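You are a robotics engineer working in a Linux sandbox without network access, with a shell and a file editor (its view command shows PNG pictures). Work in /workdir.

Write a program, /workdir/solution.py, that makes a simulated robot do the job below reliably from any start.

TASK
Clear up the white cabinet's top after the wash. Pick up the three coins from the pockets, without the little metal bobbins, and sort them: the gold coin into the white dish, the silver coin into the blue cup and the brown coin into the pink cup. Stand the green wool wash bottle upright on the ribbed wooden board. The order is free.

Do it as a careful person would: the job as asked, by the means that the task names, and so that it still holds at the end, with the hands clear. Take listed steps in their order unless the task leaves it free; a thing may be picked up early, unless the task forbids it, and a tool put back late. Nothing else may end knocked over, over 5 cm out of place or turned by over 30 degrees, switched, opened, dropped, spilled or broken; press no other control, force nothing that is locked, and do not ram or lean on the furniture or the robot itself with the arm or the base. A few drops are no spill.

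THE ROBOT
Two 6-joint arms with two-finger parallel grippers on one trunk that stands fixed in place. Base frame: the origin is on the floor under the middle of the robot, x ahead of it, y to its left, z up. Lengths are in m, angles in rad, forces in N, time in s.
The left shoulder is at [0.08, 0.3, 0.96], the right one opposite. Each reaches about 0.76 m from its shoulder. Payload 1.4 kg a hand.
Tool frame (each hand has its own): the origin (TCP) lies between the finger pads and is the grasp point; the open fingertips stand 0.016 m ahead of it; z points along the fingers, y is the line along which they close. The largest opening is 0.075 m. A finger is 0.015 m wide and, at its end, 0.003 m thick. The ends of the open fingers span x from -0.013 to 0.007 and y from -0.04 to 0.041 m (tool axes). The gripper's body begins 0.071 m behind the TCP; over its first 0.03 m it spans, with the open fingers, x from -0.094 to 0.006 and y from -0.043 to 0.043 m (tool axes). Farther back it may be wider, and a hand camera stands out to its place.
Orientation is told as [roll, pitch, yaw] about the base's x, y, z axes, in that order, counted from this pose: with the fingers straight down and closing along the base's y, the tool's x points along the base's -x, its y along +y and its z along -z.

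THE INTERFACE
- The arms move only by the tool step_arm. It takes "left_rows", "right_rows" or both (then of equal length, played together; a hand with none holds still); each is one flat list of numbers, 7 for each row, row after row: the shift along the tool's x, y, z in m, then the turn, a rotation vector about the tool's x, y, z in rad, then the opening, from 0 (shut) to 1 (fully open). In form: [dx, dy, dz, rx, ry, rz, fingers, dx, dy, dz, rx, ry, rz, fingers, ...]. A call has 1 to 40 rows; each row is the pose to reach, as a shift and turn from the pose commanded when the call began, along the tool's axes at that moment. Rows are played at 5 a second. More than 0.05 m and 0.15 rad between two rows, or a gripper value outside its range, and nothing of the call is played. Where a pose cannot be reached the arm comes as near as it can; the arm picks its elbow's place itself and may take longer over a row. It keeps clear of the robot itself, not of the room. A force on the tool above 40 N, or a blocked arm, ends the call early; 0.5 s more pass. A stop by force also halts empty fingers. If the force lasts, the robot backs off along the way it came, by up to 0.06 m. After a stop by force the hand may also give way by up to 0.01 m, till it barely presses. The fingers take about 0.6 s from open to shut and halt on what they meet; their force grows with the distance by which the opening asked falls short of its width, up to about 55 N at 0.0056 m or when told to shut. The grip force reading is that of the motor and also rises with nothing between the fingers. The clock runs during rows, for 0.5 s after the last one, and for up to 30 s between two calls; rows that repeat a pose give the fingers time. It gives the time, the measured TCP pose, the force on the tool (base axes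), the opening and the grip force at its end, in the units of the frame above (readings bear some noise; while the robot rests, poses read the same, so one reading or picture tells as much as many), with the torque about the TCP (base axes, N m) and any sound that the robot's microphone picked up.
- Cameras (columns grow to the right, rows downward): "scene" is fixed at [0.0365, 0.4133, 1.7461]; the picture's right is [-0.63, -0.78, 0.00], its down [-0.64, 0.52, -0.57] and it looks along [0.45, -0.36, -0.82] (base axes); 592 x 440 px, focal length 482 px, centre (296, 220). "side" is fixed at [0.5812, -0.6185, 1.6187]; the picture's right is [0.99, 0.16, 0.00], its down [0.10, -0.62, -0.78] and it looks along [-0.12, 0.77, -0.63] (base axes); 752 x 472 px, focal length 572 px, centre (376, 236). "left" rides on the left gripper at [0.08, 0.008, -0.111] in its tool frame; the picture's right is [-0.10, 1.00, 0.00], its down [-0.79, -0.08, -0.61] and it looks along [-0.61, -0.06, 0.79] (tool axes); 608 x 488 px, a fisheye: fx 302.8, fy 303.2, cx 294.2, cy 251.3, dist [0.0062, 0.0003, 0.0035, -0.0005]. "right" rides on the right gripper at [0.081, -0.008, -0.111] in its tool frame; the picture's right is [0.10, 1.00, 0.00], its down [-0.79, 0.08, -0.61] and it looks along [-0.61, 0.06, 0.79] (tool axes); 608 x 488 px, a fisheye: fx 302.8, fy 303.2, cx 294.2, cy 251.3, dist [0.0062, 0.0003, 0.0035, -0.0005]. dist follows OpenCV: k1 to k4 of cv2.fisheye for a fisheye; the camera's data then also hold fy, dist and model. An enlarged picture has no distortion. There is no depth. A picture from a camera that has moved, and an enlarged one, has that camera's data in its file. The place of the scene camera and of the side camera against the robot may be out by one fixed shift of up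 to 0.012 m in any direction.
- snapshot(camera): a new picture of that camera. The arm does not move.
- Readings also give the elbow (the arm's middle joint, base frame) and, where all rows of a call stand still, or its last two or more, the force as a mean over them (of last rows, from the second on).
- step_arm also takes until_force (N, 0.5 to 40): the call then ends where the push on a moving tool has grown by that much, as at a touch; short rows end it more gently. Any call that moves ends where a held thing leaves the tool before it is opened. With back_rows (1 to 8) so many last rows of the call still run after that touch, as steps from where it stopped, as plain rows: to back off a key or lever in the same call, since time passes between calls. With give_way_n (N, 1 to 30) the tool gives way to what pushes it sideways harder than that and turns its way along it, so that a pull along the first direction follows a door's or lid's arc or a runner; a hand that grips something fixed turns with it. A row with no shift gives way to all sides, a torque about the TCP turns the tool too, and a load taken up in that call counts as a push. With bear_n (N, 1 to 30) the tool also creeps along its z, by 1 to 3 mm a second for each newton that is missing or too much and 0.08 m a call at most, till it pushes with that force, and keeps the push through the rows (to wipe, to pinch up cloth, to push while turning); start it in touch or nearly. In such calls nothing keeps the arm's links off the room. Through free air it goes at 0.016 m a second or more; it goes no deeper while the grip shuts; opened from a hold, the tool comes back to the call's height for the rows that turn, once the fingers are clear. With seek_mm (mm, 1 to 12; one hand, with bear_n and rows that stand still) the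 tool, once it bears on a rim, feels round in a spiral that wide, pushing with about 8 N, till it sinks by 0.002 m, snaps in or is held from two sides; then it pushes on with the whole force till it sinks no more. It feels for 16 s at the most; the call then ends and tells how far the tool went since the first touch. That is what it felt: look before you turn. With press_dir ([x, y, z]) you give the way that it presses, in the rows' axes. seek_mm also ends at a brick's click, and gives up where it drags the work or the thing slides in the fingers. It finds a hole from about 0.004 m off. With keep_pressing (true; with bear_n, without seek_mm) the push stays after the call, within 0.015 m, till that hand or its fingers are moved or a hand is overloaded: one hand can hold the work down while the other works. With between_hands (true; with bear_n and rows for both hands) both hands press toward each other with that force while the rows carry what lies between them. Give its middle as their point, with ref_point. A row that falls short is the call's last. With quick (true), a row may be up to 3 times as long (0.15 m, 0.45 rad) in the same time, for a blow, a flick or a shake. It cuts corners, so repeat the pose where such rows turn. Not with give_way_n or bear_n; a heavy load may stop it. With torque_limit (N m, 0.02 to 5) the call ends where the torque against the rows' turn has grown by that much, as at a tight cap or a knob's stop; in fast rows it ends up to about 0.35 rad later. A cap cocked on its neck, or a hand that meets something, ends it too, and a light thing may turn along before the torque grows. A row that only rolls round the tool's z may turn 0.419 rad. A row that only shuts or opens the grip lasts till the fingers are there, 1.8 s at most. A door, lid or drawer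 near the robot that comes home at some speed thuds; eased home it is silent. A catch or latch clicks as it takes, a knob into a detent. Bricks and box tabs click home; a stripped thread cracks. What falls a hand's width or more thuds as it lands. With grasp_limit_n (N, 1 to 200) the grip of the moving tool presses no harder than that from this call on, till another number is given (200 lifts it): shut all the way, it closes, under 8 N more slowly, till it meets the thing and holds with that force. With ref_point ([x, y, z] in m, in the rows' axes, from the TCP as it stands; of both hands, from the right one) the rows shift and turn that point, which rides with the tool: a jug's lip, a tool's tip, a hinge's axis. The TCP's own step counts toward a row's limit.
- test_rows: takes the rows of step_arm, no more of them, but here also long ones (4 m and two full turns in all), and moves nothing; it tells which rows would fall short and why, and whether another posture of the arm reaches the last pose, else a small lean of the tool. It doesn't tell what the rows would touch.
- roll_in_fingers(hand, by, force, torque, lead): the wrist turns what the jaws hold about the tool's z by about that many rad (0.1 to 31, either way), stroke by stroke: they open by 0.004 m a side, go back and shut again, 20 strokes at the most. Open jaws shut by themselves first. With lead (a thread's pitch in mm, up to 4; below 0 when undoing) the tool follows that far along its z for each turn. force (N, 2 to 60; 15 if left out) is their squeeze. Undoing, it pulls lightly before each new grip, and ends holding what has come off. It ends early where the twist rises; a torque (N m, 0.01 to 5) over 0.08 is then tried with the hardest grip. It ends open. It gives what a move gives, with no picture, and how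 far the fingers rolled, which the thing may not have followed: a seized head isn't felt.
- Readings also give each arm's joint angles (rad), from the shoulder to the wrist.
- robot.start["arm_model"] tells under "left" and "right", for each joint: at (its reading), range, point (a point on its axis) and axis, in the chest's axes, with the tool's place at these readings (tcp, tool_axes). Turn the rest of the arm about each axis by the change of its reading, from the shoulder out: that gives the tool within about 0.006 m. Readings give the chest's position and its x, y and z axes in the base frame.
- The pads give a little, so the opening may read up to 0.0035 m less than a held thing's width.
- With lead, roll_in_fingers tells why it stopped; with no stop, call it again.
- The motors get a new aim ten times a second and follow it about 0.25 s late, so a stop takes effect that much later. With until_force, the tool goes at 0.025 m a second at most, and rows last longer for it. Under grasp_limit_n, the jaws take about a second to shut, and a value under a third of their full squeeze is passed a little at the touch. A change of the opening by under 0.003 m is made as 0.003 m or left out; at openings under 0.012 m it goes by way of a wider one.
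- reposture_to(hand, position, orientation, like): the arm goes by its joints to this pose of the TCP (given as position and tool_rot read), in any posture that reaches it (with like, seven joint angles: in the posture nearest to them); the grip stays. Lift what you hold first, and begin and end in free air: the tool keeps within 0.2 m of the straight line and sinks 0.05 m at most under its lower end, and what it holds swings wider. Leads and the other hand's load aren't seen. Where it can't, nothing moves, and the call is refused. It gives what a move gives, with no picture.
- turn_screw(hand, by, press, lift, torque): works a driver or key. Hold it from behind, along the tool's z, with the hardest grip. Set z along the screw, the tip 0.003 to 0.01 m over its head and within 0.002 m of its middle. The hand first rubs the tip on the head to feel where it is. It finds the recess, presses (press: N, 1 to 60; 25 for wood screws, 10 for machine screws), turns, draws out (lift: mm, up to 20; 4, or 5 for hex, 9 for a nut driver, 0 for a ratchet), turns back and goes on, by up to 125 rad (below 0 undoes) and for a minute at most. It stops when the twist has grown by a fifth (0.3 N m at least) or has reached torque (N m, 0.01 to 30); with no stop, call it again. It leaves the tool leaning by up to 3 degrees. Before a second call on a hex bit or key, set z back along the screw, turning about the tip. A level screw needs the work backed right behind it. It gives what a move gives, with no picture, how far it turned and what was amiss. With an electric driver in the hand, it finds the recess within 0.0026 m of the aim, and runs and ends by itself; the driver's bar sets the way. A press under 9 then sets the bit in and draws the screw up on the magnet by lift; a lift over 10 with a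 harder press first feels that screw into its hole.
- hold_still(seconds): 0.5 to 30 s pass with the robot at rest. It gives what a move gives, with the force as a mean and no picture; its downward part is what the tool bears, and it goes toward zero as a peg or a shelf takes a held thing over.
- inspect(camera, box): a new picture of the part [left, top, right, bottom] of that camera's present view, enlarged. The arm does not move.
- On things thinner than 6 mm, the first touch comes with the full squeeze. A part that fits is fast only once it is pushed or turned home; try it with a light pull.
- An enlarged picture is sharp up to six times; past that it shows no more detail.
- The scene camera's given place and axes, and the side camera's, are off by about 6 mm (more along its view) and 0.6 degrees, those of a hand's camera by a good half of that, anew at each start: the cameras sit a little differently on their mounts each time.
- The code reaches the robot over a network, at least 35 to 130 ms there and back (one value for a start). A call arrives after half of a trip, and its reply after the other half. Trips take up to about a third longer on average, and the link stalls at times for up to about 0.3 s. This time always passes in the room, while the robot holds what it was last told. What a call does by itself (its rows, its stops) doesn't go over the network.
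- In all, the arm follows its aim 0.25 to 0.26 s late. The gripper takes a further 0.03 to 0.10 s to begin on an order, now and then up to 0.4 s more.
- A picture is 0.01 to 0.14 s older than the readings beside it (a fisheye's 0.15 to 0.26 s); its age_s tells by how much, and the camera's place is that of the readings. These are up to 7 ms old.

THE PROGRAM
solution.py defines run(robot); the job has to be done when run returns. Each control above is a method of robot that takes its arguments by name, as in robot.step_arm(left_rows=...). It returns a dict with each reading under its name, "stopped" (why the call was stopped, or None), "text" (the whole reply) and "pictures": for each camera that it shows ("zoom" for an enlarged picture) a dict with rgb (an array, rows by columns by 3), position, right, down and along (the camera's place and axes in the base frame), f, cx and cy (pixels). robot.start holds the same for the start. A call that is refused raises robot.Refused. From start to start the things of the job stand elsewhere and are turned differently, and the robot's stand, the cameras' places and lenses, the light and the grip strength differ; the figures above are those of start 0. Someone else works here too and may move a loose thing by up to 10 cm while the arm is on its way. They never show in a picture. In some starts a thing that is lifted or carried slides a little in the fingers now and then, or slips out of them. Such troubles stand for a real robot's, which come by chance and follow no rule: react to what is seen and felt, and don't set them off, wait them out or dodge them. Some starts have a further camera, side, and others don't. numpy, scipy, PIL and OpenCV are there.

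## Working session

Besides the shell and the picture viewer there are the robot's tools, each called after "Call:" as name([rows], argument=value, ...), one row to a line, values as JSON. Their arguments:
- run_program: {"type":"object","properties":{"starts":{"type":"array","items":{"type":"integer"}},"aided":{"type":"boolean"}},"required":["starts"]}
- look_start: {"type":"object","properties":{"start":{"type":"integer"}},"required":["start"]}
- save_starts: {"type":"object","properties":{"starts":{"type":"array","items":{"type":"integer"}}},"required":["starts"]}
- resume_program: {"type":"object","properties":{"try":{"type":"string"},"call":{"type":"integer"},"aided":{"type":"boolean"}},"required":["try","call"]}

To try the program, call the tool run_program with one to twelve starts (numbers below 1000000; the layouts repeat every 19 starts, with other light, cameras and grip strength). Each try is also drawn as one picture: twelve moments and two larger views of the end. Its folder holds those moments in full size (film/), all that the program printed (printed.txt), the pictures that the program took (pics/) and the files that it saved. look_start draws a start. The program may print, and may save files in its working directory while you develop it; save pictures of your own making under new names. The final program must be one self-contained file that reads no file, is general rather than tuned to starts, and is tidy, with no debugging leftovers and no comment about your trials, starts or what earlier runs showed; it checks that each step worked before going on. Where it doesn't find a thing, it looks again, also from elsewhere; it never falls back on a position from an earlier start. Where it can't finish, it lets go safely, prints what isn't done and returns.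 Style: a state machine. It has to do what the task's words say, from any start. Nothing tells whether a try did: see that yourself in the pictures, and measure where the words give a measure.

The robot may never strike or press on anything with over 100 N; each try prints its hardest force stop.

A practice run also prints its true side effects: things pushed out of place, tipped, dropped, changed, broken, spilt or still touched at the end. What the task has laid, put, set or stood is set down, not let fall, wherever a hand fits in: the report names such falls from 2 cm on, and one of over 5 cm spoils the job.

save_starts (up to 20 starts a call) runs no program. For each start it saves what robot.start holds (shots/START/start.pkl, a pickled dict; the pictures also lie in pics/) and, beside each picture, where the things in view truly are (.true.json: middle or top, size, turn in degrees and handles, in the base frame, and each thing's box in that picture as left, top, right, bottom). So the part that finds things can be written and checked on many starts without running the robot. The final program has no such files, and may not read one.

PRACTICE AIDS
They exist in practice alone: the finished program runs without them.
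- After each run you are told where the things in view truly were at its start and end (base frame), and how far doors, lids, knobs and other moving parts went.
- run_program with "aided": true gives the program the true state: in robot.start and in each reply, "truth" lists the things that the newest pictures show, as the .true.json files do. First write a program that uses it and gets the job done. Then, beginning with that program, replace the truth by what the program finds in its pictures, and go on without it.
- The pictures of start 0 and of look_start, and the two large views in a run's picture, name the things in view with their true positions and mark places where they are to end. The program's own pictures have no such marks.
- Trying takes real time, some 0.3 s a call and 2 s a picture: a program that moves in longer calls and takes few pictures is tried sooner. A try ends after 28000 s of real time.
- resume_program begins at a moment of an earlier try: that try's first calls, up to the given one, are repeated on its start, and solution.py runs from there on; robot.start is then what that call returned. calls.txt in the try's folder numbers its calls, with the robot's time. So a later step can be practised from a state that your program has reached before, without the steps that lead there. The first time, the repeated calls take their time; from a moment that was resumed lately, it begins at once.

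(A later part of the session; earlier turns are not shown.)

```bash
cd /workdir && wc -l src/* && cat src/a_geom.py src/d_arm.py
```

```text
  114 src/a_geom.py
   72 src/b_shapes.py
  302 src/c_see.py
  190 src/d_arm.py
  117 src/e_top.py
  208 src/f_plan.py
  377 src/g_job.py
 1380 total
"""Sorts three coins into their vessels and stands the wool wash bottle on the board.

A pose is [x, y, z, heading, bank, tilt]: the grasp point in the base frame, and the hand's turn
away from "fingers down" about the vertical, about the heading and about the closing line.
"""
from collections import Counter, namedtuple
from enum import Enum, auto
from itertools import product

import cv2
import numpy as np
from scipy import ndimage
from scipy.optimize import least_squares
from scipy.sparse.csgraph import dijkstra
from scipy.spatial.distance import cdist
from scipy.spatial.transform import Rotation

TABLE = 0.87
UP = np.array([0.0, 0.0, 1.0])


class Trouble(Exception):
    """A step did not work out; the state machine recovers and looks again."""


# ------------------------------------------------------------------------------------ geometry

FINGERS_DOWN = np.diag([-1.0, 1.0, -1.0])


def turn(vector):
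    return Rotation.from_rotvec(vector).as_matrix()


def axes_of(pose):
    return Rotation.from_euler("ZXY", np.asarray(pose)[..., 3:] * [1, 1, -1]).as_matrix() @ FINGERS_DOWN


def pose_of(place, axes):
    return np.concatenate([place, Rotation.from_matrix(axes @ FINGERS_DOWN).as_euler("ZXY") * [1, 1, -1]], -1)


def shifted(pose, by):
    return pose + np.concatenate([by, np.zeros_like(by)], -1)


def length(vectors):
    return np.linalg.norm(vectors, axis=-1)


def dot(a, b):
    return (a * b).sum(-1)


def toward(heading, rise=0.0):
    """Unit vectors with this heading and this angle above the level."""
    return np.stack([np.cos(heading) * np.cos(rise), np.sin(heading) * np.cos(rise), np.sin(rise) + 0 * heading], -1)


def circle(count):
    return toward(np.arange(count) * 2 * np.pi / count)


# ---------------------------------------------------------------------------------- kinematics

UPPER_ARM, FOREARM, ELBOW_OFFSET, WRIST = 0.264, 0.25224, 0.2402, 0.074
WRIST_TO_TCP = np.array([0.044, 0.0, 0.1663])
JOINT_MIN = np.array([-1.6, -1.42, ELBOW_OFFSET + 0.2, -1.44, -1.35, -1.96])  # some way short of the stops
JOINT_MAX = np.array([1.6, 1.95, 2.9, 1.44, 1.35, 1.96])
STIFFNESS = np.array([80.0, 80.0, 80.0, 10.0, 10.0, 10.0])  # N m / rad
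FRICTION, FRICTION_BY_LEVER = np.array([3.0, 2.0, 0.0, 4.5, 3.5, 3.5]) / 1000, 0.023  # rad, and rad / m, by which a joint lags


def forward(base, q):
    """The tool's place and axes, and the links' points, for joint angles q (..., 6)."""
    q = np.moveaxis(q, -1, 0)[..., None]
    out = np.cos(q[0]) * [1, 0, 0] + np.sin(q[0]) * [0, 1, 0]
    side = np.cross(UP, out)

    def leaning(angle):
        return out * np.sin(angle) + UP * np.cos(angle)

    shoulder = base + 0.02 * out
    elbow = shoulder + UPPER_ARM * leaning(q[1])
    forearm_end = elbow + FOREARM * leaning(q[1] + q[2] - ELBOW_OFFSET)
    ahead = leaning(q[1] + q[2] + q[3])
    above = np.cross(ahead, side)
    wrist = forearm_end + WRIST * ahead
    across = side * np.cos(q[4]) - ahead * np.sin(q[4])
    axes = np.stack([across * np.sin(q[5]) - above * np.cos(q[5]),
                     across * np.cos(q[5]) + above * np.sin(q[5]),
                     ahead * np.cos(q[4]) + side * np.sin(q[4])], -1)
    links = [a + (b - a) * t for a, b in ((shoulder, elbow), (elbow, forearm_end)) for t in (0.25, 0.5, 0.75, 1)]
    return wrist + axes @ WRIST_TO_TCP, axes, np.stack(links + [wrist + 0.05 * above], -2)


def inverse(base, place, axes):
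    """Joint angles (elbow up) for tool poses; out of reach, the elbow comes out straight."""
    wrist = place - axes @ WRIST_TO_TCP - base
    q1 = np.arctan2(wrist[..., 1], wrist[..., 0])
    out = np.stack([np.cos(q1), np.sin(q1), 0 * q1], -1)
    side = np.cross(UP, out)
    x, z = axes[..., 0], axes[..., 2]
    pitch, q5 = np.arctan2(z[..., 2], dot(z, out)), np.arcsin(np.clip(dot(z, side), -1, 1))
    ahead = out * np.cos(pitch)[..., None] + UP * np.sin(pitch)[..., None]
    across = side * np.cos(q5)[..., None] - ahead * np.sin(q5)[..., None]
    q6 = np.arctan2(dot(x, across), -dot(x, np.cross(ahead, side)))
    reach, rise = dot(wrist, out) - 0.02 - WRIST * np.cos(pitch), wrist[..., 2] - WRIST * np.sin(pitch)
    bend = np.arccos(np.clip((reach**2 + rise**2 - UPPER_ARM**2 - FOREARM**2) / (2 * UPPER_ARM * FOREARM), -1, 1))
    q2 = np.arctan2(reach, rise) - np.arctan2(FOREARM * np.sin(bend), UPPER_ARM + FOREARM * np.cos(bend))
    q3 = bend + ELBOW_OFFSET
    return np.stack([q1, q2, q3, np.pi / 2 - pitch - q2 - q3, q5, q6], -1)


# ---------------------------------------------------------------------------------------- arms

OPEN = 0.075
FINGER = np.array([  # balls (x, y beyond the pad, z, radius) that fill a finger
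    [0.005, 0.0015, 0.014, 0.002], [-0.004, 0.0015, 0.014, 0.002], [0.003, 0.004, 0.003, 0.004],
    [0.002, 0.006, -0.01, 0.006], [0.0, 0.009, -0.024, 0.009], [-0.003, 0.012, -0.04, 0.011],
    [-0.006, 0.016, -0.06, 0.015], [-0.018, 0.003, -0.004, 0.003], [-0.032, 0.004, -0.02, 0.004],
    [-0.046, 0.005, -0.034, 0.006], [-0.08, 0.008, -0.06, 0.012]])
PALM = np.array([[x, y, -0.086, 0.02] for x in (-0.076, -0.044, -0.012) for y in (-0.028, 0.0, 0.028)]
                + [[-0.044, 0.0, z, 0.037] for z in (-0.115, -0.145, -0.175, -0.2)]
                + [[0.015, 0.0, -0.135, 0.012], [0.04, 0.0, -0.13, 0.012], [0.063, 0.0, -0.126, 0.012],
                   [0.087, 0.0, -0.121, 0.028]])
LINK_RADIUS = 0.045
NO_LOAD = np.zeros((0, 4))
FINGER_OUTLINE = np.array([  # an open finger as the hand's camera sees it: out along its back, home along its pad
    [0.006, 0.0444, -0.01], [0.006, 0.0426, 0.0], [0.006, 0.0414, 0.006], [0.006, 0.0402, 0.014], [0.006, 0.0397, 0.0155],
    [0.006, 0.0387, 0.016], [0.0, 0.0375, 0.016], [-0.006, 0.0375, 0.014], [-0.0134, 0.0375, 0.006], [-0.018, 0.0375, 0.0],
    [-0.0245, 0.0375, -0.01]])


def hand_balls(gap):
    finger = FINGER + [0, gap / 2, 0, 0]
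    return np.vstack([finger, finger * [1, -1, 1, 1], PALM])


def pose_distance(a, b):
    return length((a - b) * [1, 1, 1, 0.15, 0.15, 0.15])


class Arm(Mount):
    """One arm with its hand camera. Poses are true ones: the error of its readings is allowed for.

    That error is an offset of each joint, and a shift of the whole arm beyond the one that
    makes up for those offsets in the posture in which the arm starts.
    """

    spread = np.array([0.008, 0.01, 0.01, 0.06, 0.025, 0.045, 0.003, 0.003, 0.003])

    def __init__(self, robot, name):
        super().__init__()
        self.robot, self.name = robot, name
        self.side = 1 if name == "left" else -1
        self.base = np.array([0.06, 0.3 * self.side, 0.96])
        self.reply = robot.start
        self.aim = self.home = place, axes = self.reading()
        self.home_angles = self.angles
        picture = robot.start["pictures"][name]
        self.camera_place, self.camera_axes = (picture["position"] - place) @ axes, camera_axes(picture) @ axes
        self.camera_shift = np.zeros(3)
        self.opening = OPEN
        self.drag = np.zeros(6)  # the way that each joint last moved

    def reading(self):
        axes = Rotation.from_euler("xyz", self.reply[self.name + "_tool_rot"]).as_matrix() @ FINGERS_DOWN
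        return np.array(self.reply[self.name + "_position"]), axes

    @property
    def angles(self):
        return inverse(self.base, *self.reading())

    @property
    def gap(self):
        return self.reply[self.name + "_finger_gap"]

    def shift(self, error):
        return self.home[0] - forward(self.base, self.home_angles + error[:6])[0] + error[6:]

    def true_tool(self, q, error):
        return forward(self.base + self.shift(error), q + error[:6])

    @property
    def pose(self):
        return pose_of(*self.true_tool(self.angles, self.error)[:2])

    def stated(self, picture):
        axes = camera_axes(picture).T @ self.camera_axes
        return inverse(self.base, picture["position"] - axes @ self.camera_place, axes)

    def stand(self, stated, error):
        place, axes, _ = self.true_tool(stated, error)
        return place + axes @ (self.camera_place + self.camera_shift), self.camera_axes @ axes.T

    def locate_camera(self, views):
        """Finds where the camera sits on the hand, from the open fingers' outline in its views."""
        place, axes, _ = self.true_tool(views[0].stated, self.error)
        light = np.clip(np.max([view.value for view in views], 0), 0.35, 0.8)

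        def score(shift, reach):
            return sum(edge_contrast(views[0], light, place + (FINGER_OUTLINE * [1, side, 1] - shift) @ axes.T, reach) for side in (1, -1))

        coarse = max(np.array(list(product(np.linspace(-0.009, 0.009, 7), repeat=3))), key=lambda shift: score(shift, 5))
        sight = self.camera_place / length(self.camera_place)
        frame = np.array([sight, [0, 1, 0], np.cross(sight, [0, 1, 0])])
        found = climb(lambda shift: score(shift @ frame, 4), frame @ coarse, [0.003, 0.001, 0.001], 1)[0]
        self.camera_shift += climb(lambda shift: score(shift @ frame, 1.2), found, [0.001, 0.0004, 0.0004])[0] @ frame
        for view in views:
            view.align()

    def joints(self, poses):
        """The joints' readings at true poses."""
        return inverse(self.base + self.shift(self.error), poses[..., :3], axes_of(poses)) - self.error[:6]

    def levers(self, q):
        """The lever on each joint of a weight at the grasp point."""
        return (forward(self.base, q + 1e-4 * np.eye(6))[0] - forward(self.base, q)[0])[:, 2] / 1e-4

    def slack(self, poses):
        """How far the joints keep from their limits at these poses; below zero is out of reach."""
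        read, true = self.joints(poses), inverse(self.base, poses[..., :3], axes_of(poses))
        limits = np.minimum(np.minimum(read, true) - JOINT_MIN, JOINT_MAX - np.maximum(read, true)).min(-1)
        return np.minimum(limits, 2 * (read[..., 2] - ELBOW_OFFSET - 0.58 * (true[..., 2] - ELBOW_OFFSET)))

    def strain(self, q):
        """What the joints must add to q to shift the hand by the arm's error; they do so only at 0.1 rad/s."""
        shift = self.shift(self.error) + [1e-6, 0, 0]
        return (inverse(self.base - shift / length(shift) * 1e-5, *forward(self.base, q)[:2]) - q) * (length(shift) + 0.004) / 1e-5

    def balls(self, poses, gap, load=NO_LOAD):
        """Centres and radii of balls that fill the arm's links, its hand and what that holds."""
        axes, hand = axes_of(poses), np.vstack([hand_balls(gap), load])
        links = forward(self.base, inverse(self.base, poses[..., :3], axes))[2]
        centres = poses[..., None, :3] + hand[:, :3] @ np.swapaxes(axes, -1, -2)
        return np.concatenate([links, centres], -2), np.r_[[LINK_RADIUS] * links.shape[-2], hand[:, 3]]

    def settle(self):
        """Makes the commanded pose the present one."""
        self.aim = self.reading()
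        orientation = Rotation.from_matrix(self.aim[1] @ FINGERS_DOWN).as_euler("xyz")
        self.reply = self.robot.reposture_to(hand=self.name, position=self.aim[0].tolist(), orientation=orientation.tolist())

    def send(self, rows, **options):
        rows = np.c_[rows, np.full(len(rows), self.opening / OPEN)]
        self.reply = self.robot.step_arm(**{self.name + "_rows": rows.ravel().tolist()}, **options)
        if self.reply["stopped"] or "out of reach" in self.reply["text"]:
            self.aim, self.drag = self.reading(), np.zeros(6)
            raise Trouble(f"the {self.name} arm stopped: {self.reply['stopped'] or 'out of reach'}")

    def set_fingers(self, opening, **options):
        self.opening = opening
        self.send(np.zeros((3, 6)), **options)

    def follow(self, poses, loads=0.0):
        """Plays poses as rows, leading each joint by its friction and by the load.

        A joint with little way to go is led warily, lest it overshoot.
        A loaded arm that stands still counts as blocked and sinks, so a load goes in one slow call.
        """
        start = last = self.angles
        wanted, loaded = self.joints(poses), np.any(loads)
        aims = [inverse(self.base, *self.aim)]
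        for before, q, load in zip([start, *wanted], wanted, np.broadcast_to(loads, len(wanted))):
            moving = abs(q - last) > 0.002
            self.drag, last = np.where(moving, np.sign(q - last), self.drag), np.where(moving, q, last)
            levers = self.levers(q)
            friction = FRICTION + FRICTION_BY_LEVER * abs(levers)
            lead = np.where(abs(q - start) < 0.02, np.clip(self.drag * (aims[0] - start), 0.6 * friction, 2 * friction), friction)
            aim = np.clip(q + self.drag * lead + load * levers / STIFFNESS, JOINT_MIN - 0.08, JOINT_MAX + 0.08)
            share = np.linspace(0, 1, 20)
            places, axes, _ = forward(self.base, np.linspace(aims[-1], aim, len(share)))
            shifts = length(np.diff(places, axis=0))
            turns = Rotation.from_matrix(np.swapaxes(axes[:-1], 1, 2) @ axes[1:]).magnitude()
            waits = abs(np.diff(self.strain(np.linspace(before, q, len(share))), axis=0)).max(1) / 0.02
            if loaded:
                waits[waits < shifts / 0.005] = 0
            rows = np.r_[0, np.cumsum(np.max([shifts / 0.047, turns / 0.14, waits], 0) + 1e-6)]
            aims += list(aims[-1] + np.outer(np.interp(np.linspace(0, rows[-1], int(rows[-1]) + 2)[1:], rows, share), aim - aims[-1]))
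        aims = np.array(aims[1:] + aims[-1:])
        if loaded and len(aims) > 40:
            raise Trouble("the way is too long for this load")
        for first in range(0, len(aims), 40):
            places, axes, _ = forward(self.base, aims[first:first + 40])
            (place, frame), self.aim = self.aim, (places[-1], axes[-1])
            rows = np.c_[(places - place) @ frame, Rotation.from_matrix(frame.T @ axes).as_rotvec()]
            self.send(rows, **({"until_force": 40} if loaded else {}))

    def move(self, *goals, step=0.035):
        """Goes through the goals in straight lines, easing in and out of each."""
        path = [self.pose, *goals]
        self.follow(np.vstack([eased(a, b, step) for a, b in zip(path, path[1:])]))

    def home_in(self, goal, within):
        """Corrects the pose, a few times at most, till it is within so much of the goal along the tool's axes."""
        for _ in range(4):
            if (abs((goal - self.pose)[:3] @ axes_of(goal)) > within).any():
                self.move(goal, step=0.01)


def eased(a, b, step):
    count = int(1.57 * max(length(b[:3] - a[:3]) / step, length(b[3:] - a[3:]) / (3.6 * step))) + 2
    return a + (b - a) * (1 - np.cos(np.pi * np.arange(1, count + 1) / count))[:, None] / 2
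```

```bash
cd /workdir && cat src/f_plan.py
```

```text
# ------------------------------------------------------------------------------------ planning

Plan = namedtuple("Plan", "cost arm pose hover")  # the hand acts at the pose, and comes and goes by the hover
BARRED = 100.0  # a plan that costs this much cannot be carried out
COIN_IN_HAND = np.array([[-0.002, 0.0, 0.008, 0.002], [0.0064, 0.0, 0.0113, 0.003], [-0.0104, 0.0, 0.0047, 0.003]])  # middle and ends
COIN_OPENING, DROP_OPENING = 0.045, 0.031
WALL, WALL_BOX = 0.92, np.array([0.77, 1.31])  # the wall's x; x and z of the lower edge of the box that hangs on it


def shortfall(margin, wanted):
    """The cost of a margin: none from the wanted one on, one at zero, barred below."""
    return np.where(margin < 0, BARRED * (1 - margin / wanted), np.maximum(1 - margin / wanted, 0)**2)


def cheapest(arm, judge, low, high):
    """The best plan among the choices between low and high; judge gives their costs, poses and hovers."""
    random, low, high = np.random.default_rng(0), np.array(low), np.array(high)
    choices = random.uniform(low, high, (150 * len(low), len(low)))
    for spread in (0.15, 0.1, 0.06, 0.03, 0.015, 0.007):
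        costs, poses, hovers = judge(*choices.T)
        best = np.argsort(costs)[:12]
        variants = np.repeat(choices[best], 4 * len(low), 0)
        choices = np.vstack([choices[best], np.clip(random.normal(variants, spread * (high - low)), low, high)])
    return Plan(costs[best[0]], arm, poses[best[0]], hovers[best[0]])


def route(start, goal, margins, wanted, spread, rise):
    """Waypoints from start to goal that keep the wanted margins, but for near the ends; or None.

    They are drawn round the straight line and up to rise above it, and checked only as they are needed.
    """
    ends = np.array([start, goal])
    least = np.minimum(margins(ends), wanted) - 0.003

    def allowed(poses):
        funnels = least + 0.25 * pose_distance(poses[:, None], ends)[..., None]
        return (margins(poses) > np.minimum(funnels.min(1), wanted)).all(-1)

    def passable(a, b):
        return allowed(np.linspace(a, b, int(pose_distance(a, b) / 0.007) + 3)).all()

    if passable(start, goal):
        return [goal]
    random, count = np.random.default_rng(0), 2000
    vias = start + (goal - start) * np.clip(random.uniform(-0.2, 1.2, (count, 1)), 0, 1)
    vias += random.normal(size=(count, 6)) * spread * random.random((count, 1))
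    vias[:, 2] += rise * np.minimum(1.5 * random.random(count), 1)
    nodes = np.vstack([ends, vias[allowed(vias)][:500]])
    spans, passed = pose_distance(nodes[:, None], nodes), set()
    cost = np.where(spans < 0.12, spans + 10 * spans**2 + 0.02, 0)
    for _ in range(200):
        onward = dijkstra(cost, indices=1, return_predecessors=True)[1]
        if onward[0] < 0:
            break
        chain = [0]
        while chain[-1] != 1:
            chain.append(onward[chain[-1]])
        for a, b in set(zip(chain, chain[1:])) - passed:
            if passable(nodes[a], nodes[b]):
                passed.add((a, b))
            else:
                cost[a, b] = cost[b, a] = 0
        if passed.issuperset(zip(chain, chain[1:])):
            waypoints = []
            while len(chain) > 1:
                chain = chain[next((k for k in range(len(chain) - 1, 1, -1) if passable(nodes[chain[0]], nodes[chain[k]])), 1):]
                waypoints.append(nodes[chain[0]])
            return waypoints
    return None


def pose_holding(point, held, heading, tilt):
    """Poses with a level closing line that bring a point of the hand to a point of the room."""
    poses = np.stack(np.broadcast_arrays(0.0, 0.0, 0.0, heading, 0.0, tilt), -1)
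    return shifted(poses, point - axes_of(poses) @ held)


def bottle_balls(place, pose):
    """Points on the bottle's skin as a load of the hand at this pose."""
    rings = SHAPES["bottle"].outline(place)
    points = np.vstack([rings[0, ::2], (rings[0, ::6] + place[:3]) / 2, *rings[1:4, ::3], (rings[0, ::3] + rings[1, ::3]) / 2])
    return np.c_[(points - pose[:3]) @ axes_of(pose), np.full(len(points), 0.004)]


class Planner:
    """Chooses poses and ways for one arm while the other stands still."""

    def __init__(self, top, arm, other):
        self.top, self.arm, self.other = top, arm, other

    def bearing(self, point):
        return np.arctan2(*(point - self.arm.base)[1::-1])

    def margins(self, poses, gap, load=NO_LOAD, but=(), spot=None):
        """How far the arm keeps from the things, from the room and the other arm, and from its joints' limits."""
        centres, radii = self.arm.balls(poses, gap, load)
        x, _, z = np.moveaxis(centres, -1, 0)
        floor = np.where(radii > 0.0195, z - TABLE, np.inf)  # only the fingers and their load go down to the top
        room = np.minimum.reduce([floor, WALL - x, np.maximum(WALL_BOX[0] - x, WALL_BOX[1] - z)])
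        others, sizes = self.other.balls(self.other.pose, OPEN)
        apart = cdist(centres.reshape(-1, 3), others[sizes > 0.01]) - sizes[sizes > 0.01]
        room = np.minimum(room, apart.min(1).reshape(room.shape) - 0.02)
        return np.stack([(self.top.distance(centres, but, spot) - radii).min(-1),
                         np.minimum((room - radii).min(-1), poses[..., 0] - 0.2), 0.1 * self.arm.slack(poses)], -1)

    def cost(self, poses, hovers, *how, **what):
        """What it costs in margins to go in from the hovers to the poses."""
        margins = self.margins(np.concatenate([poses, (poses + hovers) / 2, hovers]), *how, **what).reshape(3, -1, 3).min(0)
        return (shortfall(margins - [0.006, 0.006, 0], np.array([0.025, 0.025, 0.05])) * [4, 3, 2]).sum(-1)

    def peer(self, centre, slant):
        """To see a coin from higher up and at a slant to the line from the shoulder."""
        def judge(heading, tilt):
            poses = pose_holding(centre, 0.085 * UP, self.bearing(centre) + heading, tilt)
            return self.cost(poses, poses, COIN_OPENING) + 4 * (tilt - 0.1)**2 + 4 * (heading - slant)**2, poses, poses

        return cheapest(self.arm, judge, [-1.2, 0.0], [1.2, 0.8])

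    def pick(self, centre):
        """To take a coin by its rim."""
        def judge(heading, tilt):
            poses = pose_holding(centre, COIN_IN_HAND[0, :3], self.bearing(centre) + heading, tilt)
            hovers = shifted(poses, -0.05 * axes_of(poses)[..., 2])
            return self.cost(poses, hovers, COIN_OPENING, spot=centre) + 4 * (tilt - 0.25)**2 + 0.2 * heading**2, poses, hovers

        return cheapest(self.arm, judge, [-1.4, 0.1], [1.4, 0.8])

    def drop(self, name):
        """To let go of a coin in a vessel, as low down as the fingers can get."""
        shape, place = SHAPES[name], self.top.places[name]
        leeway, snug = (0.02, -0.002) if name == "dish" else (0.006, 0.002)

        def judge(heading, tilt, roll, dx, dy, height, rise):
            heading = self.bearing(place[:3]) + heading
            axes = Rotation.from_euler("ZYZ", np.c_[heading, -tilt, roll]).as_matrix() @ FINGERS_DOWN
            poses = pose_of(place[:3] + np.c_[leeway * dx, leeway * dy, height] - axes @ COIN_IN_HAND[0, :3], axes)
            hovers = shifted(poses, toward(heading + np.pi, rise) * (shape.height + 0.045 - height)[:, None])
            centres, radii = self.arm.balls(np.concatenate([poses, (2 * poses + hovers) / 3]), DROP_OPENING, COIN_IN_HAND)
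            inside = (shape.distance(place, centres) - radii).min(-1).reshape(2, -1).min(0)
            costs = (self.cost(poses, hovers, DROP_OPENING, COIN_IN_HAND, [name]) + 6 * shortfall(inside - snug, 0.007)
                     + (height - VESSEL_FLOOR) / 0.012 + 0.7 * (dx**2 + dy**2) + poses[:, 4]**2 + 0.1 * roll**2 + 0.2 * (rise - 1.57)**2)
            return costs, poses, hovers

        return cheapest(self.arm, judge, [-1.0, 0.0, -1.95, -1, -1, 0.018, 0.6], [1.0, 1.45, 1.95, 1, 1, shape.height + 0.03, 1.57])

    def seize(self, collar):
        """To take the bottle by its collar with a level hand; at the edge of reach, with the fingertips."""
        def judge(heading, tilt, short):
            heading = self.bearing(collar) + heading
            poses = pose_holding(collar - toward(heading) * short[:, None], np.zeros(3), heading, tilt)
            hovers = shifted(poses, -toward(heading) * (0.065 - short)[:, None])
            centres, radii = self.arm.balls(poses, OPEN)
            body = (SHAPES["bottle"].distance(self.top.places["bottle"], centres) - radii)[:, radii > 0.0195].min(-1)
            costs = (self.cost(poses, hovers, OPEN, but=["bottle"]) + 2 * shortfall(body, 0.015)
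                     + (short / 0.007)**2 + 3 * (tilt - 1.65)**2)
            return costs, poses, hovers

        return cheapest(self.arm, judge, [-0.9, 1.45, -0.003], [0.9, 1.92, 0.026])

    def stand(self, grip, bottle, spot, leeway):
        """To set the bottle, gripped at that pose, down near a spot, and to get the open hand clear of it."""
        load, foot = bottle_balls(bottle, grip), (bottle[:3] - grip[:3]) @ axes_of(grip)
        but = ["bottle", "board"] if self.top.over_board(spot) > 0 else ["bottle"]

        def judge(heading, dx, dy, rise):
            heading = self.bearing(spot) + heading
            feet = np.r_[spot[:2], self.top.support(spot)] + leeway * np.c_[dx, dy, 0 * dx]
            poses = np.c_[feet, heading, np.tile(grip[4:], (len(dx), 1))]
            poses = shifted(poses, -axes_of(poses) @ foot)
            hovers = shifted(poses, 0.07 * toward(heading + np.pi, rise))
            costs = (self.cost(poses, shifted(poses, np.tile(0.02 * UP, (len(dx), 1))), OPEN, load, but)
                     + self.cost(poses, hovers, OPEN, but=but) + dx**2 + dy**2 + 0.3 * rise + 0.3 * (heading - grip[3])**2)
            return costs, poses, hovers

        return cheapest(self.arm, judge, [-1.2, -1, -1, 0.0], [1.2, 1, 1, 1.3])

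    def way(self, goal, load=NO_LOAD, shunned=()):
        """A way for the hand that stays above the cups, and does not pass over the shunned things."""
        def margins(poses):
            beside = [length(poses[:, :2] - self.top.places[name][:2]) - SHAPES[name].sections[-1, 1] for name in shunned]
            return np.c_[self.margins(poses, max(self.arm.gap, self.arm.opening), load), poses[:, 2] - TABLE, *beside]

        for care in (1.0, 0.5, 0.25):
            wanted = np.r_[care * np.array([0.035, 0.035, 0.03]), 0.06 + 0.04 * care, [0.1 * care - 0.08] * len(shunned)]
            waypoints = route(self.arm.pose, goal, margins, wanted, np.array([0.1, 0.1, 0.08, 0.4, 0.3, 0.3]), 0.05)
            if waypoints:
                return waypoints
        raise Trouble(f"the {self.arm.name} arm finds no way")

    def hop(self, goal, load):
        """Poses that lift the bottle no higher than need be, carry it over and lower it at the goal."""
        def margins(poses):
            return self.margins(poses, 0.05, load, ["bottle"])

        def lifted(pose):
            ways = shifted(np.tile(pose, (8, 1)), 0.02 * UP - np.outer(np.arange(8) * 0.002, toward(self.bearing(pose[:3]))))
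            return ways[np.argmax(np.minimum(self.arm.slack(ways), 0.1))]

        start = self.arm.pose
        for care, rise in ((0.022, 0.025), (0.022, 0.08), (0.013, 0.08)):
            waypoints = route(lifted(start), lifted(goal), margins, np.array([care, 0.02, 0.01]),
                              np.array([0.1, 0.1, 0.0, 0.4, 0.0, 0.0]), rise)
            if waypoints:
                path = [start, lifted(start), *waypoints, goal]
                return np.vstack([np.linspace(a, b, int(pose_distance(a, b) / 0.085) + 2)[1:] for a, b in zip(path, path[1:])])
        raise Trouble("there is no way for the bottle")
```

```bash
cd /workdir && cat src/g_job.py
```

```text
# ------------------------------------------------------------------------------------- the job

POST = np.array([0.27, 0.24, 1.14, -0.3, 0.0, 0.62])  # where the left hand waits and watches; the right mirrors it
LOOKOUTS = np.array([[0.32, 0.14, 1.19, -0.2, 0.0, 0.72], [0.48, 0.08, 1.2, -0.3, 0.0, 0.6], [0.42, 0.3, 1.26, -0.5, 0.0, 1.1]])
MOST_TRIES, MOST_STEPS = 5, 150


class State(Enum):
    CALIBRATE = auto()
    SURVEY = auto()
    LOOK_ROUND = auto()
    CHOOSE = auto()
    REACH_COIN = auto()
    READ_COIN = auto()
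    GRIP_COIN = auto()
    CARRY_COIN = auto()
    RELEASE_COIN = auto()
    PUT_COIN_BACK = auto()
    REACH_BOTTLE = auto()
    GRIP_BOTTLE = auto()
    CARRY_BOTTLE = auto()
    RELEASE_BOTTLE = auto()
    RECOVER = auto()
    FINISH = auto()


def mirrored(pose, arm):
    return pose * [1, arm.side, 1, arm.side, arm.side, 1]


class Job:
    """The state machine: each state is a method that checks its own work and names the next state."""

    def __init__(self, robot):
        self.robot, self.top = robot, Top()
        self.arms = left, right = Arm(robot, "left"), Arm(robot, "right")
        self.planners = {left: Planner(self.top, left, right), right: Planner(self.top, right, left)}
        self.mounts = {name: Mount() for name in ("scene", "side") if name in robot.start["pictures"]}
        self.mounts.update(left=left, right=right)
        self.views = {}  # the latest picture of each camera
        self.tries = Counter()
        self.sorted = set()  # the coins that have gone into their vessels
        self.duds = []  # specks that have turned out to be no coin, or out of reach
        self.bottle_stands = False
        self.unseen = set()  # things that the last survey did not show
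        self.arm = self.plan = self.held = None
        self.spot = self.colour = self.pick_plan = None  # of the coin in work
        self.grip = None  # the hand's pose and the bottle's place when it was taken

    def run(self):
        state = State.CALIBRATE
        for _ in range(MOST_STEPS):
            if state is State.FINISH:
                break
            try:
                state = getattr(self, state.name.lower())()
            except (Trouble, self.robot.Refused) as trouble:
                print(f"{state.name}: {trouble}")
                self.tries["trouble"] += 1
                state = State.RECOVER if self.tries["trouble"] < 3 * MOST_TRIES else State.FINISH
        self.finish()

    # ------------------------------------------------------------------------------- helpers

    def look(self, *cameras):
        """New pictures, by all cameras if none is named."""
        for name in cameras or self.mounts:
            self.views[name] = View(self.robot.snapshot(camera=name)["pictures"][name], self.mounts[name])
        return [self.views[name] for name in cameras or self.mounts]

    def go(self, arm, goal, *load):
        if pose_distance(arm.pose, goal) > 0.01:
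            arm.move(*self.planners[arm].way(goal, *load))

    def park(self, *arms):
        for arm in arms:
            if pose_distance(arm.pose, mirrored(POST, arm)) > 0.05:
                self.go(arm, mirrored(POST, arm))

    def take_up(self, plan):
        """Makes the plan's arm the working one."""
        if plan.cost >= BARRED:
            return False
        self.park(self.planners[plan.arm].other)
        self.arm, self.plan = plan.arm, plan
        return True

    def see_coin(self):
        """The middle and the colour of the coin near the spot, as the working hand sees it; or None."""
        view = self.views[self.arm.name]
        pad = 0.036 * view.picture["f"] / length(self.spot - view.place)
        return measure_coin(enlarged(self.robot, self.arm.name, view, self.spot[None], pad), self.spot)

    def holds_coin(self):
        return 0.0215 < self.arm.gap < 0.0265

    def holds_bottle(self):
        return self.arm.opening == 0 and 0.026 < self.arm.gap < 0.056

    def collar(self):
        return collar_of(self.top.places["bottle"])

    # ------------------------------------------------------------------------------- looking

    def calibrate(self):
        """Raises the hands, and finds how far the cameras and the arms' readings are out."""
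        lookout = shifted(LOOKOUTS[0], [0, 0.08 * self.tries["calibrate"], 0])
        self.tries["calibrate"] += 1
        for arm in self.arms:
            if arm.pose[2] < TABLE + 0.08:
                arm.move(shifted(arm.pose, 0.09 * UP))
                arm.settle()
            arm.move(mirrored(lookout, arm))
        views = self.look("left", "right")
        for arm in self.arms:
            arm.move(mirrored(POST, arm))
        views += self.look()
        for arm in self.arms:
            arm.locate_camera([view for view in views if view.mount is arm])
        self.top.calibrate(views)
        return self.take_stock(views)

    def survey(self):
        self.park(*self.arms)
        return self.take_stock(self.look())

    def look_round(self):
        """Looks from other places for what has not been found."""
        self.tries["look round"] += 1
        self.duds, views = [], []
        for arm, lookout in product(self.arms, LOOKOUTS[1:]):
            pose = mirrored(lookout, arm)
            self.park(self.planners[arm].other)
            if self.planners[arm].margins(pose[None], OPEN).min() > 0.02:
                self.go(arm, pose)
                views += self.look(arm.name)
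        self.park(*self.arms)
        return self.take_stock(views + self.look())

    def take_stock(self, views):
        self.top.update(views)
        self.top.find_specks(views)
        self.unseen = SHAPES.keys() - self.top.places.keys()
        bottle = self.top.places.get("bottle")
        if bottle is not None and max(view.match("bottle", bottle) for view in views) < 0.5:
            self.unseen.add("bottle")
        self.bottle_stands = "bottle" not in self.unseen and self.top.over_board(bottle) > 0.025
        return State.CHOOSE

    def choose(self):
        """Coins first, while the board's side is free; then the bottle."""
        unsorted = VESSELS.keys() - self.sorted
        least = CLEAR_SPECK if not unsorted else 0.36 - 0.1 * min(self.tries["look round"], 1)
        spots = [spot for score, spot in self.top.specks
                 if score > least and all(length(spot[:2] - dud[:2]) > 0.016 for dud in self.duds)]
        if self.unseen and not self.tries["look round"]:
            return State.LOOK_ROUND
        if spots:
            self.spot, self.colour = spots[0], None
            return State.REACH_COIN
        if not self.bottle_stands and not self.unseen & {"bottle", "board"} and self.tries["bottle"] < MOST_TRIES:
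            return State.REACH_BOTTLE
        if (unsorted or self.unseen) and self.tries["look round"] < 3:
            return State.LOOK_ROUND
        return State.FINISH

    # --------------------------------------------------------------------------------- coins

    def reach_coin(self):
        """Hovers over a speck; once it is known which coin that is, with the arm that suits its vessel too."""
        def whole_cost(plan):
            vessel = VESSELS.get(self.colour)
            if vessel is None or plan.cost >= BARRED:
                return plan.cost
            carry = self.planners[plan.arm].drop(vessel).cost if vessel in self.top.places else BARRED
            return plan.cost + carry + 0.5 * (plan.arm is not self.arm)

        plans = [planner.pick(self.spot) for planner in self.planners.values()]
        cost, plan = min(((whole_cost(plan), plan) for plan in plans), key=lambda choice: choice[0])
        if cost >= BARRED or self.tries[self.colour] >= MOST_TRIES:
            self.duds.append(self.spot)
            return State.CHOOSE
        measured = self.colour is not None and plan.arm is self.arm
        self.take_up(plan)
        self.arm.opening = COIN_OPENING
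        self.go(self.arm, plan.hover)
        return State.GRIP_COIN if measured else State.READ_COIN

    def read_coin(self):
        """Sees which coin lies at the speck, and just where; from elsewhere too, as what it mirrors may hide its ring."""
        self.top.update(self.look())
        seen = self.see_coin()
        for slant in (0.7, -0.7):
            if seen is None and (peer := self.planners[self.arm].peer(self.spot, slant)).cost < BARRED:
                self.go(self.arm, peer.hover)
                self.look(self.arm.name)
                seen = self.see_coin()
        if seen is None:
            self.duds.append(self.spot)
            return State.SURVEY
        self.spot, self.colour = seen
        self.sorted.discard(self.colour)
        return State.REACH_COIN

    def grip_coin(self):
        """Closes in by eye, and takes the coin by its rim, which is wider than the bobbin under it."""
        def pose(back):
            return np.r_[self.spot - axes @ (COIN_IN_HAND[0, :3] + [0, 0, back]), self.plan.pose[3:]]

        arm, axes = self.arm, axes_of(self.plan.pose)
        self.tries[self.colour] += 1
        for back in (0.02, 0.0):
            arm.move(pose(back), step=0.01)
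            self.look(arm.name)
            centre, colour = self.see_coin() or (self.spot, None)
            if colour == self.colour:
                if length(centre - self.spot) > 0.015:
                    raise Trouble("the coin has been moved")
                self.spot = centre
        arm.home_in(pose(0.0), [0.003, 0.002, 0.0025])
        self.pick_plan = self.plan._replace(pose=arm.pose, hover=shifted(arm.pose, -0.05 * axes[:, 2]))
        arm.set_fingers(0.0, grasp_limit_n=20)
        if not self.holds_coin():
            raise Trouble("the fingers have not met the coin's rim")
        self.held = self.colour
        arm.move(self.pick_plan.hover, step=0.012)
        self.duds.append(self.spot)
        return State.CARRY_COIN

    def carry_coin(self):
        vessel = VESSELS[self.colour]
        if not self.holds_coin():
            raise Trouble("the coin has slipped")
        if not self.take_up(self.planners[self.arm].drop(vessel)):
            return State.PUT_COIN_BACK
        self.go(self.arm, self.plan.hover, COIN_IN_HAND, (self.top.places.keys() - {vessel}).intersection(VESSELS.values()))
        return State.CARRY_COIN if self.top.update(self.look()) else State.RELEASE_COIN

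    def release_coin(self):
        """Lowers the coin into its vessel; a cup is first sighted by the hand itself."""
        arm, vessel = self.arm, VESSELS[self.colour]
        place, offset = self.top.places[vessel][:3], np.zeros(3)
        if vessel != "dish":
            seen, score = pinpoint(self.views[arm.name], vessel, place, CUP_OUTSIDE)
            if score > 0.4 and length(seen - place) < 0.025:
                offset = seen - place
        hover = shifted(self.plan.hover, offset)
        arm.move(hover, shifted(self.plan.pose, offset), step=0.01)
        if vessel in self.top.update(self.look()):
            arm.move(hover, step=0.012)
            return State.CARRY_COIN
        arm.set_fingers(0.0)
        if not self.holds_coin():
            raise Trouble("the coin has slipped")
        arm.set_fingers(DROP_OPENING)
        self.held = None
        self.sorted.add(self.colour)
        arm.move(hover, step=0.012)
        return State.SURVEY

    def put_coin_back(self):
        self.go(self.arm, self.pick_plan.hover, COIN_IN_HAND)
        self.arm.move(self.pick_plan.pose, step=0.01)
        self.arm.set_fingers(COIN_OPENING)
        self.held, self.duds = None, [dud for dud in self.duds if dud is not self.spot]
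        self.arm.move(self.pick_plan.hover, step=0.012)
        return State.SURVEY

    # -------------------------------------------------------------------------------- bottle

    def reach_bottle(self):
        def whole_cost(plan):
            return plan.cost + self.planners[plan.arm].stand(plan.pose, bottle, self.top.places["board"][:3], 0.012).cost

        self.tries["bottle"] += 1
        bottle = self.top.places["bottle"]
        if not self.take_up(min((planner.seize(self.collar()) for planner in self.planners.values()), key=whole_cost)):
            raise Trouble("the bottle is out of reach")
        self.arm.opening = OPEN
        self.go(self.arm, self.plan.hover)
        return State.CHOOSE if self.top.update(self.look()) & {"bottle", "jug"} else State.GRIP_BOTTLE

    def grip_bottle(self):
        """Takes the bottle by the collar of its cap, sighted from the hover; from close by, the shoulder hides it."""
        arm = self.arm
        collar, score = pinpoint(self.views[arm.name], "bottle", self.collar(), COLLAR_AND_CAP)
        if score < 0.2 or length(collar - self.collar()) > 0.035:
            raise Trouble("the bottle's cap is not where it was")
        self.top.places["bottle"][:2] += (collar - self.collar())[:2]
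        if not self.take_up(self.planners[arm].seize(collar)):
            raise Trouble("the bottle is out of reach")
        arm.move(self.plan.hover, self.plan.pose, step=0.012)
        arm.home_in(self.plan.pose, [0.003, 0.003, 0.003])
        if self.top.drift(self.look(), "bottle") > 0.025:
            raise Trouble("the bottle has been moved")
        arm.set_fingers(0.0, grasp_limit_n=200)
        if not self.holds_bottle():
            raise Trouble("the fingers have not met the collar")
        self.held, self.grip = "bottle", (arm.pose, self.top.places["bottle"].copy())
        return State.CARRY_BOTTLE

    def carry_bottle(self):
        """Lifts the bottle over to the board; one held by the fingertips only comes a little nearer, for a better grip."""
        arm, planner, (grip, bottle) = self.arm, self.planners[self.arm], self.grip
        shallow = length((collar_of(bottle) - grip[:3])[:2]) > 0.013
        if shallow:
            plan = planner.stand(grip, bottle, bottle[:3] - 0.055 * toward(planner.bearing(bottle[:3])), 0.025)
        else:
            plan = planner.stand(grip, bottle, self.top.places["board"][:3], 0.012)
        if not self.take_up(plan):
            raise Trouble("there is no place for the bottle")
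        path = np.vstack([arm.pose, planner.hop(plan.pose, bottle_balls(bottle, grip)), plan.pose])
        arm.follow(path, np.r_[[BOTTLE_WEIGHT] * (len(path) - 1), 0])
        if not self.holds_bottle():
            raise Trouble("the bottle has slipped")
        foot = arm.pose[:3] + axes_of(arm.pose) @ ((bottle[:3] - grip[:3]) @ axes_of(grip))
        self.top.places["bottle"] = np.r_[foot[:2], self.top.support(foot), bottle[3] + arm.pose[3] - grip[3]]
        self.top.update(self.look(), "bottle")
        if shallow or self.top.over_board(self.top.places["bottle"]) > 0.03:
            return State.RELEASE_BOTTLE
        self.tries["bottle"] += 1
        return State.CARRY_BOTTLE if self.tries["bottle"] <= MOST_TRIES else State.RELEASE_BOTTLE

    def release_bottle(self):
        arm = self.arm
        arm.set_fingers(OPEN)
        self.held = None
        arm.move(arm.pose + self.plan.hover - self.plan.pose, step=0.012)
        return State.SURVEY

    # ------------------------------------------------------------------------------ mishaps

    def recover(self):
        """Goes on with what the hand still holds; else it opens, backs off and looks again."""
        if not self.top.places:
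            return State.CALIBRATE if self.tries["calibrate"] < 3 else State.FINISH
        for arm in self.arms:
            if pose_distance(arm.pose, mirrored(POST, arm)) > 0.05:
                arm.settle()
        if self.held in VESSELS and self.holds_coin():
            self.tries[self.colour] += 1
            return State.CARRY_COIN if self.tries[self.colour] < MOST_TRIES else State.PUT_COIN_BACK
        if self.held == "bottle" and self.holds_bottle() and self.tries["bottle"] < MOST_TRIES:
            self.tries["bottle"] += 1
            self.top.update(self.look(), "bottle")
            return State.CARRY_BOTTLE
        self.top.update(self.look())
        self.let_go()
        return State.SURVEY

    def let_go(self):
        arm, self.held = self.arm, None
        if arm and pose_distance(arm.pose, mirrored(POST, arm)) > 0.05:
            arm.set_fingers(min(max(arm.gap + 0.02, arm.opening), OPEN))
            ways = shifted(np.tile(arm.pose, (2, 1)), 0.05 * np.array([-axes_of(arm.pose)[:, 2], UP]))
            arm.move(ways[np.argmax(self.planners[arm].margins(ways, arm.opening).min(1))], step=0.012)

    def finish(self):
        """Leaves the hands empty and clear, and tells what is not done."""
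        try:
            if self.held in VESSELS and self.holds_coin():
                self.put_coin_back()
            self.let_go()
            if self.top.places:
                self.park(*self.arms)
        except (Trouble, self.robot.Refused) as trouble:
            print(f"Not done: drawing the hands back ({trouble}).")
        for colour in VESSELS.keys() - self.sorted:
            print(f"Not done: the {colour} coin is not in the {VESSELS[colour]}.")
        if not self.bottle_stands:
            print("Not done: the wool wash bottle does not stand on the board.")


def run(robot):
    Job(robot).run()
```

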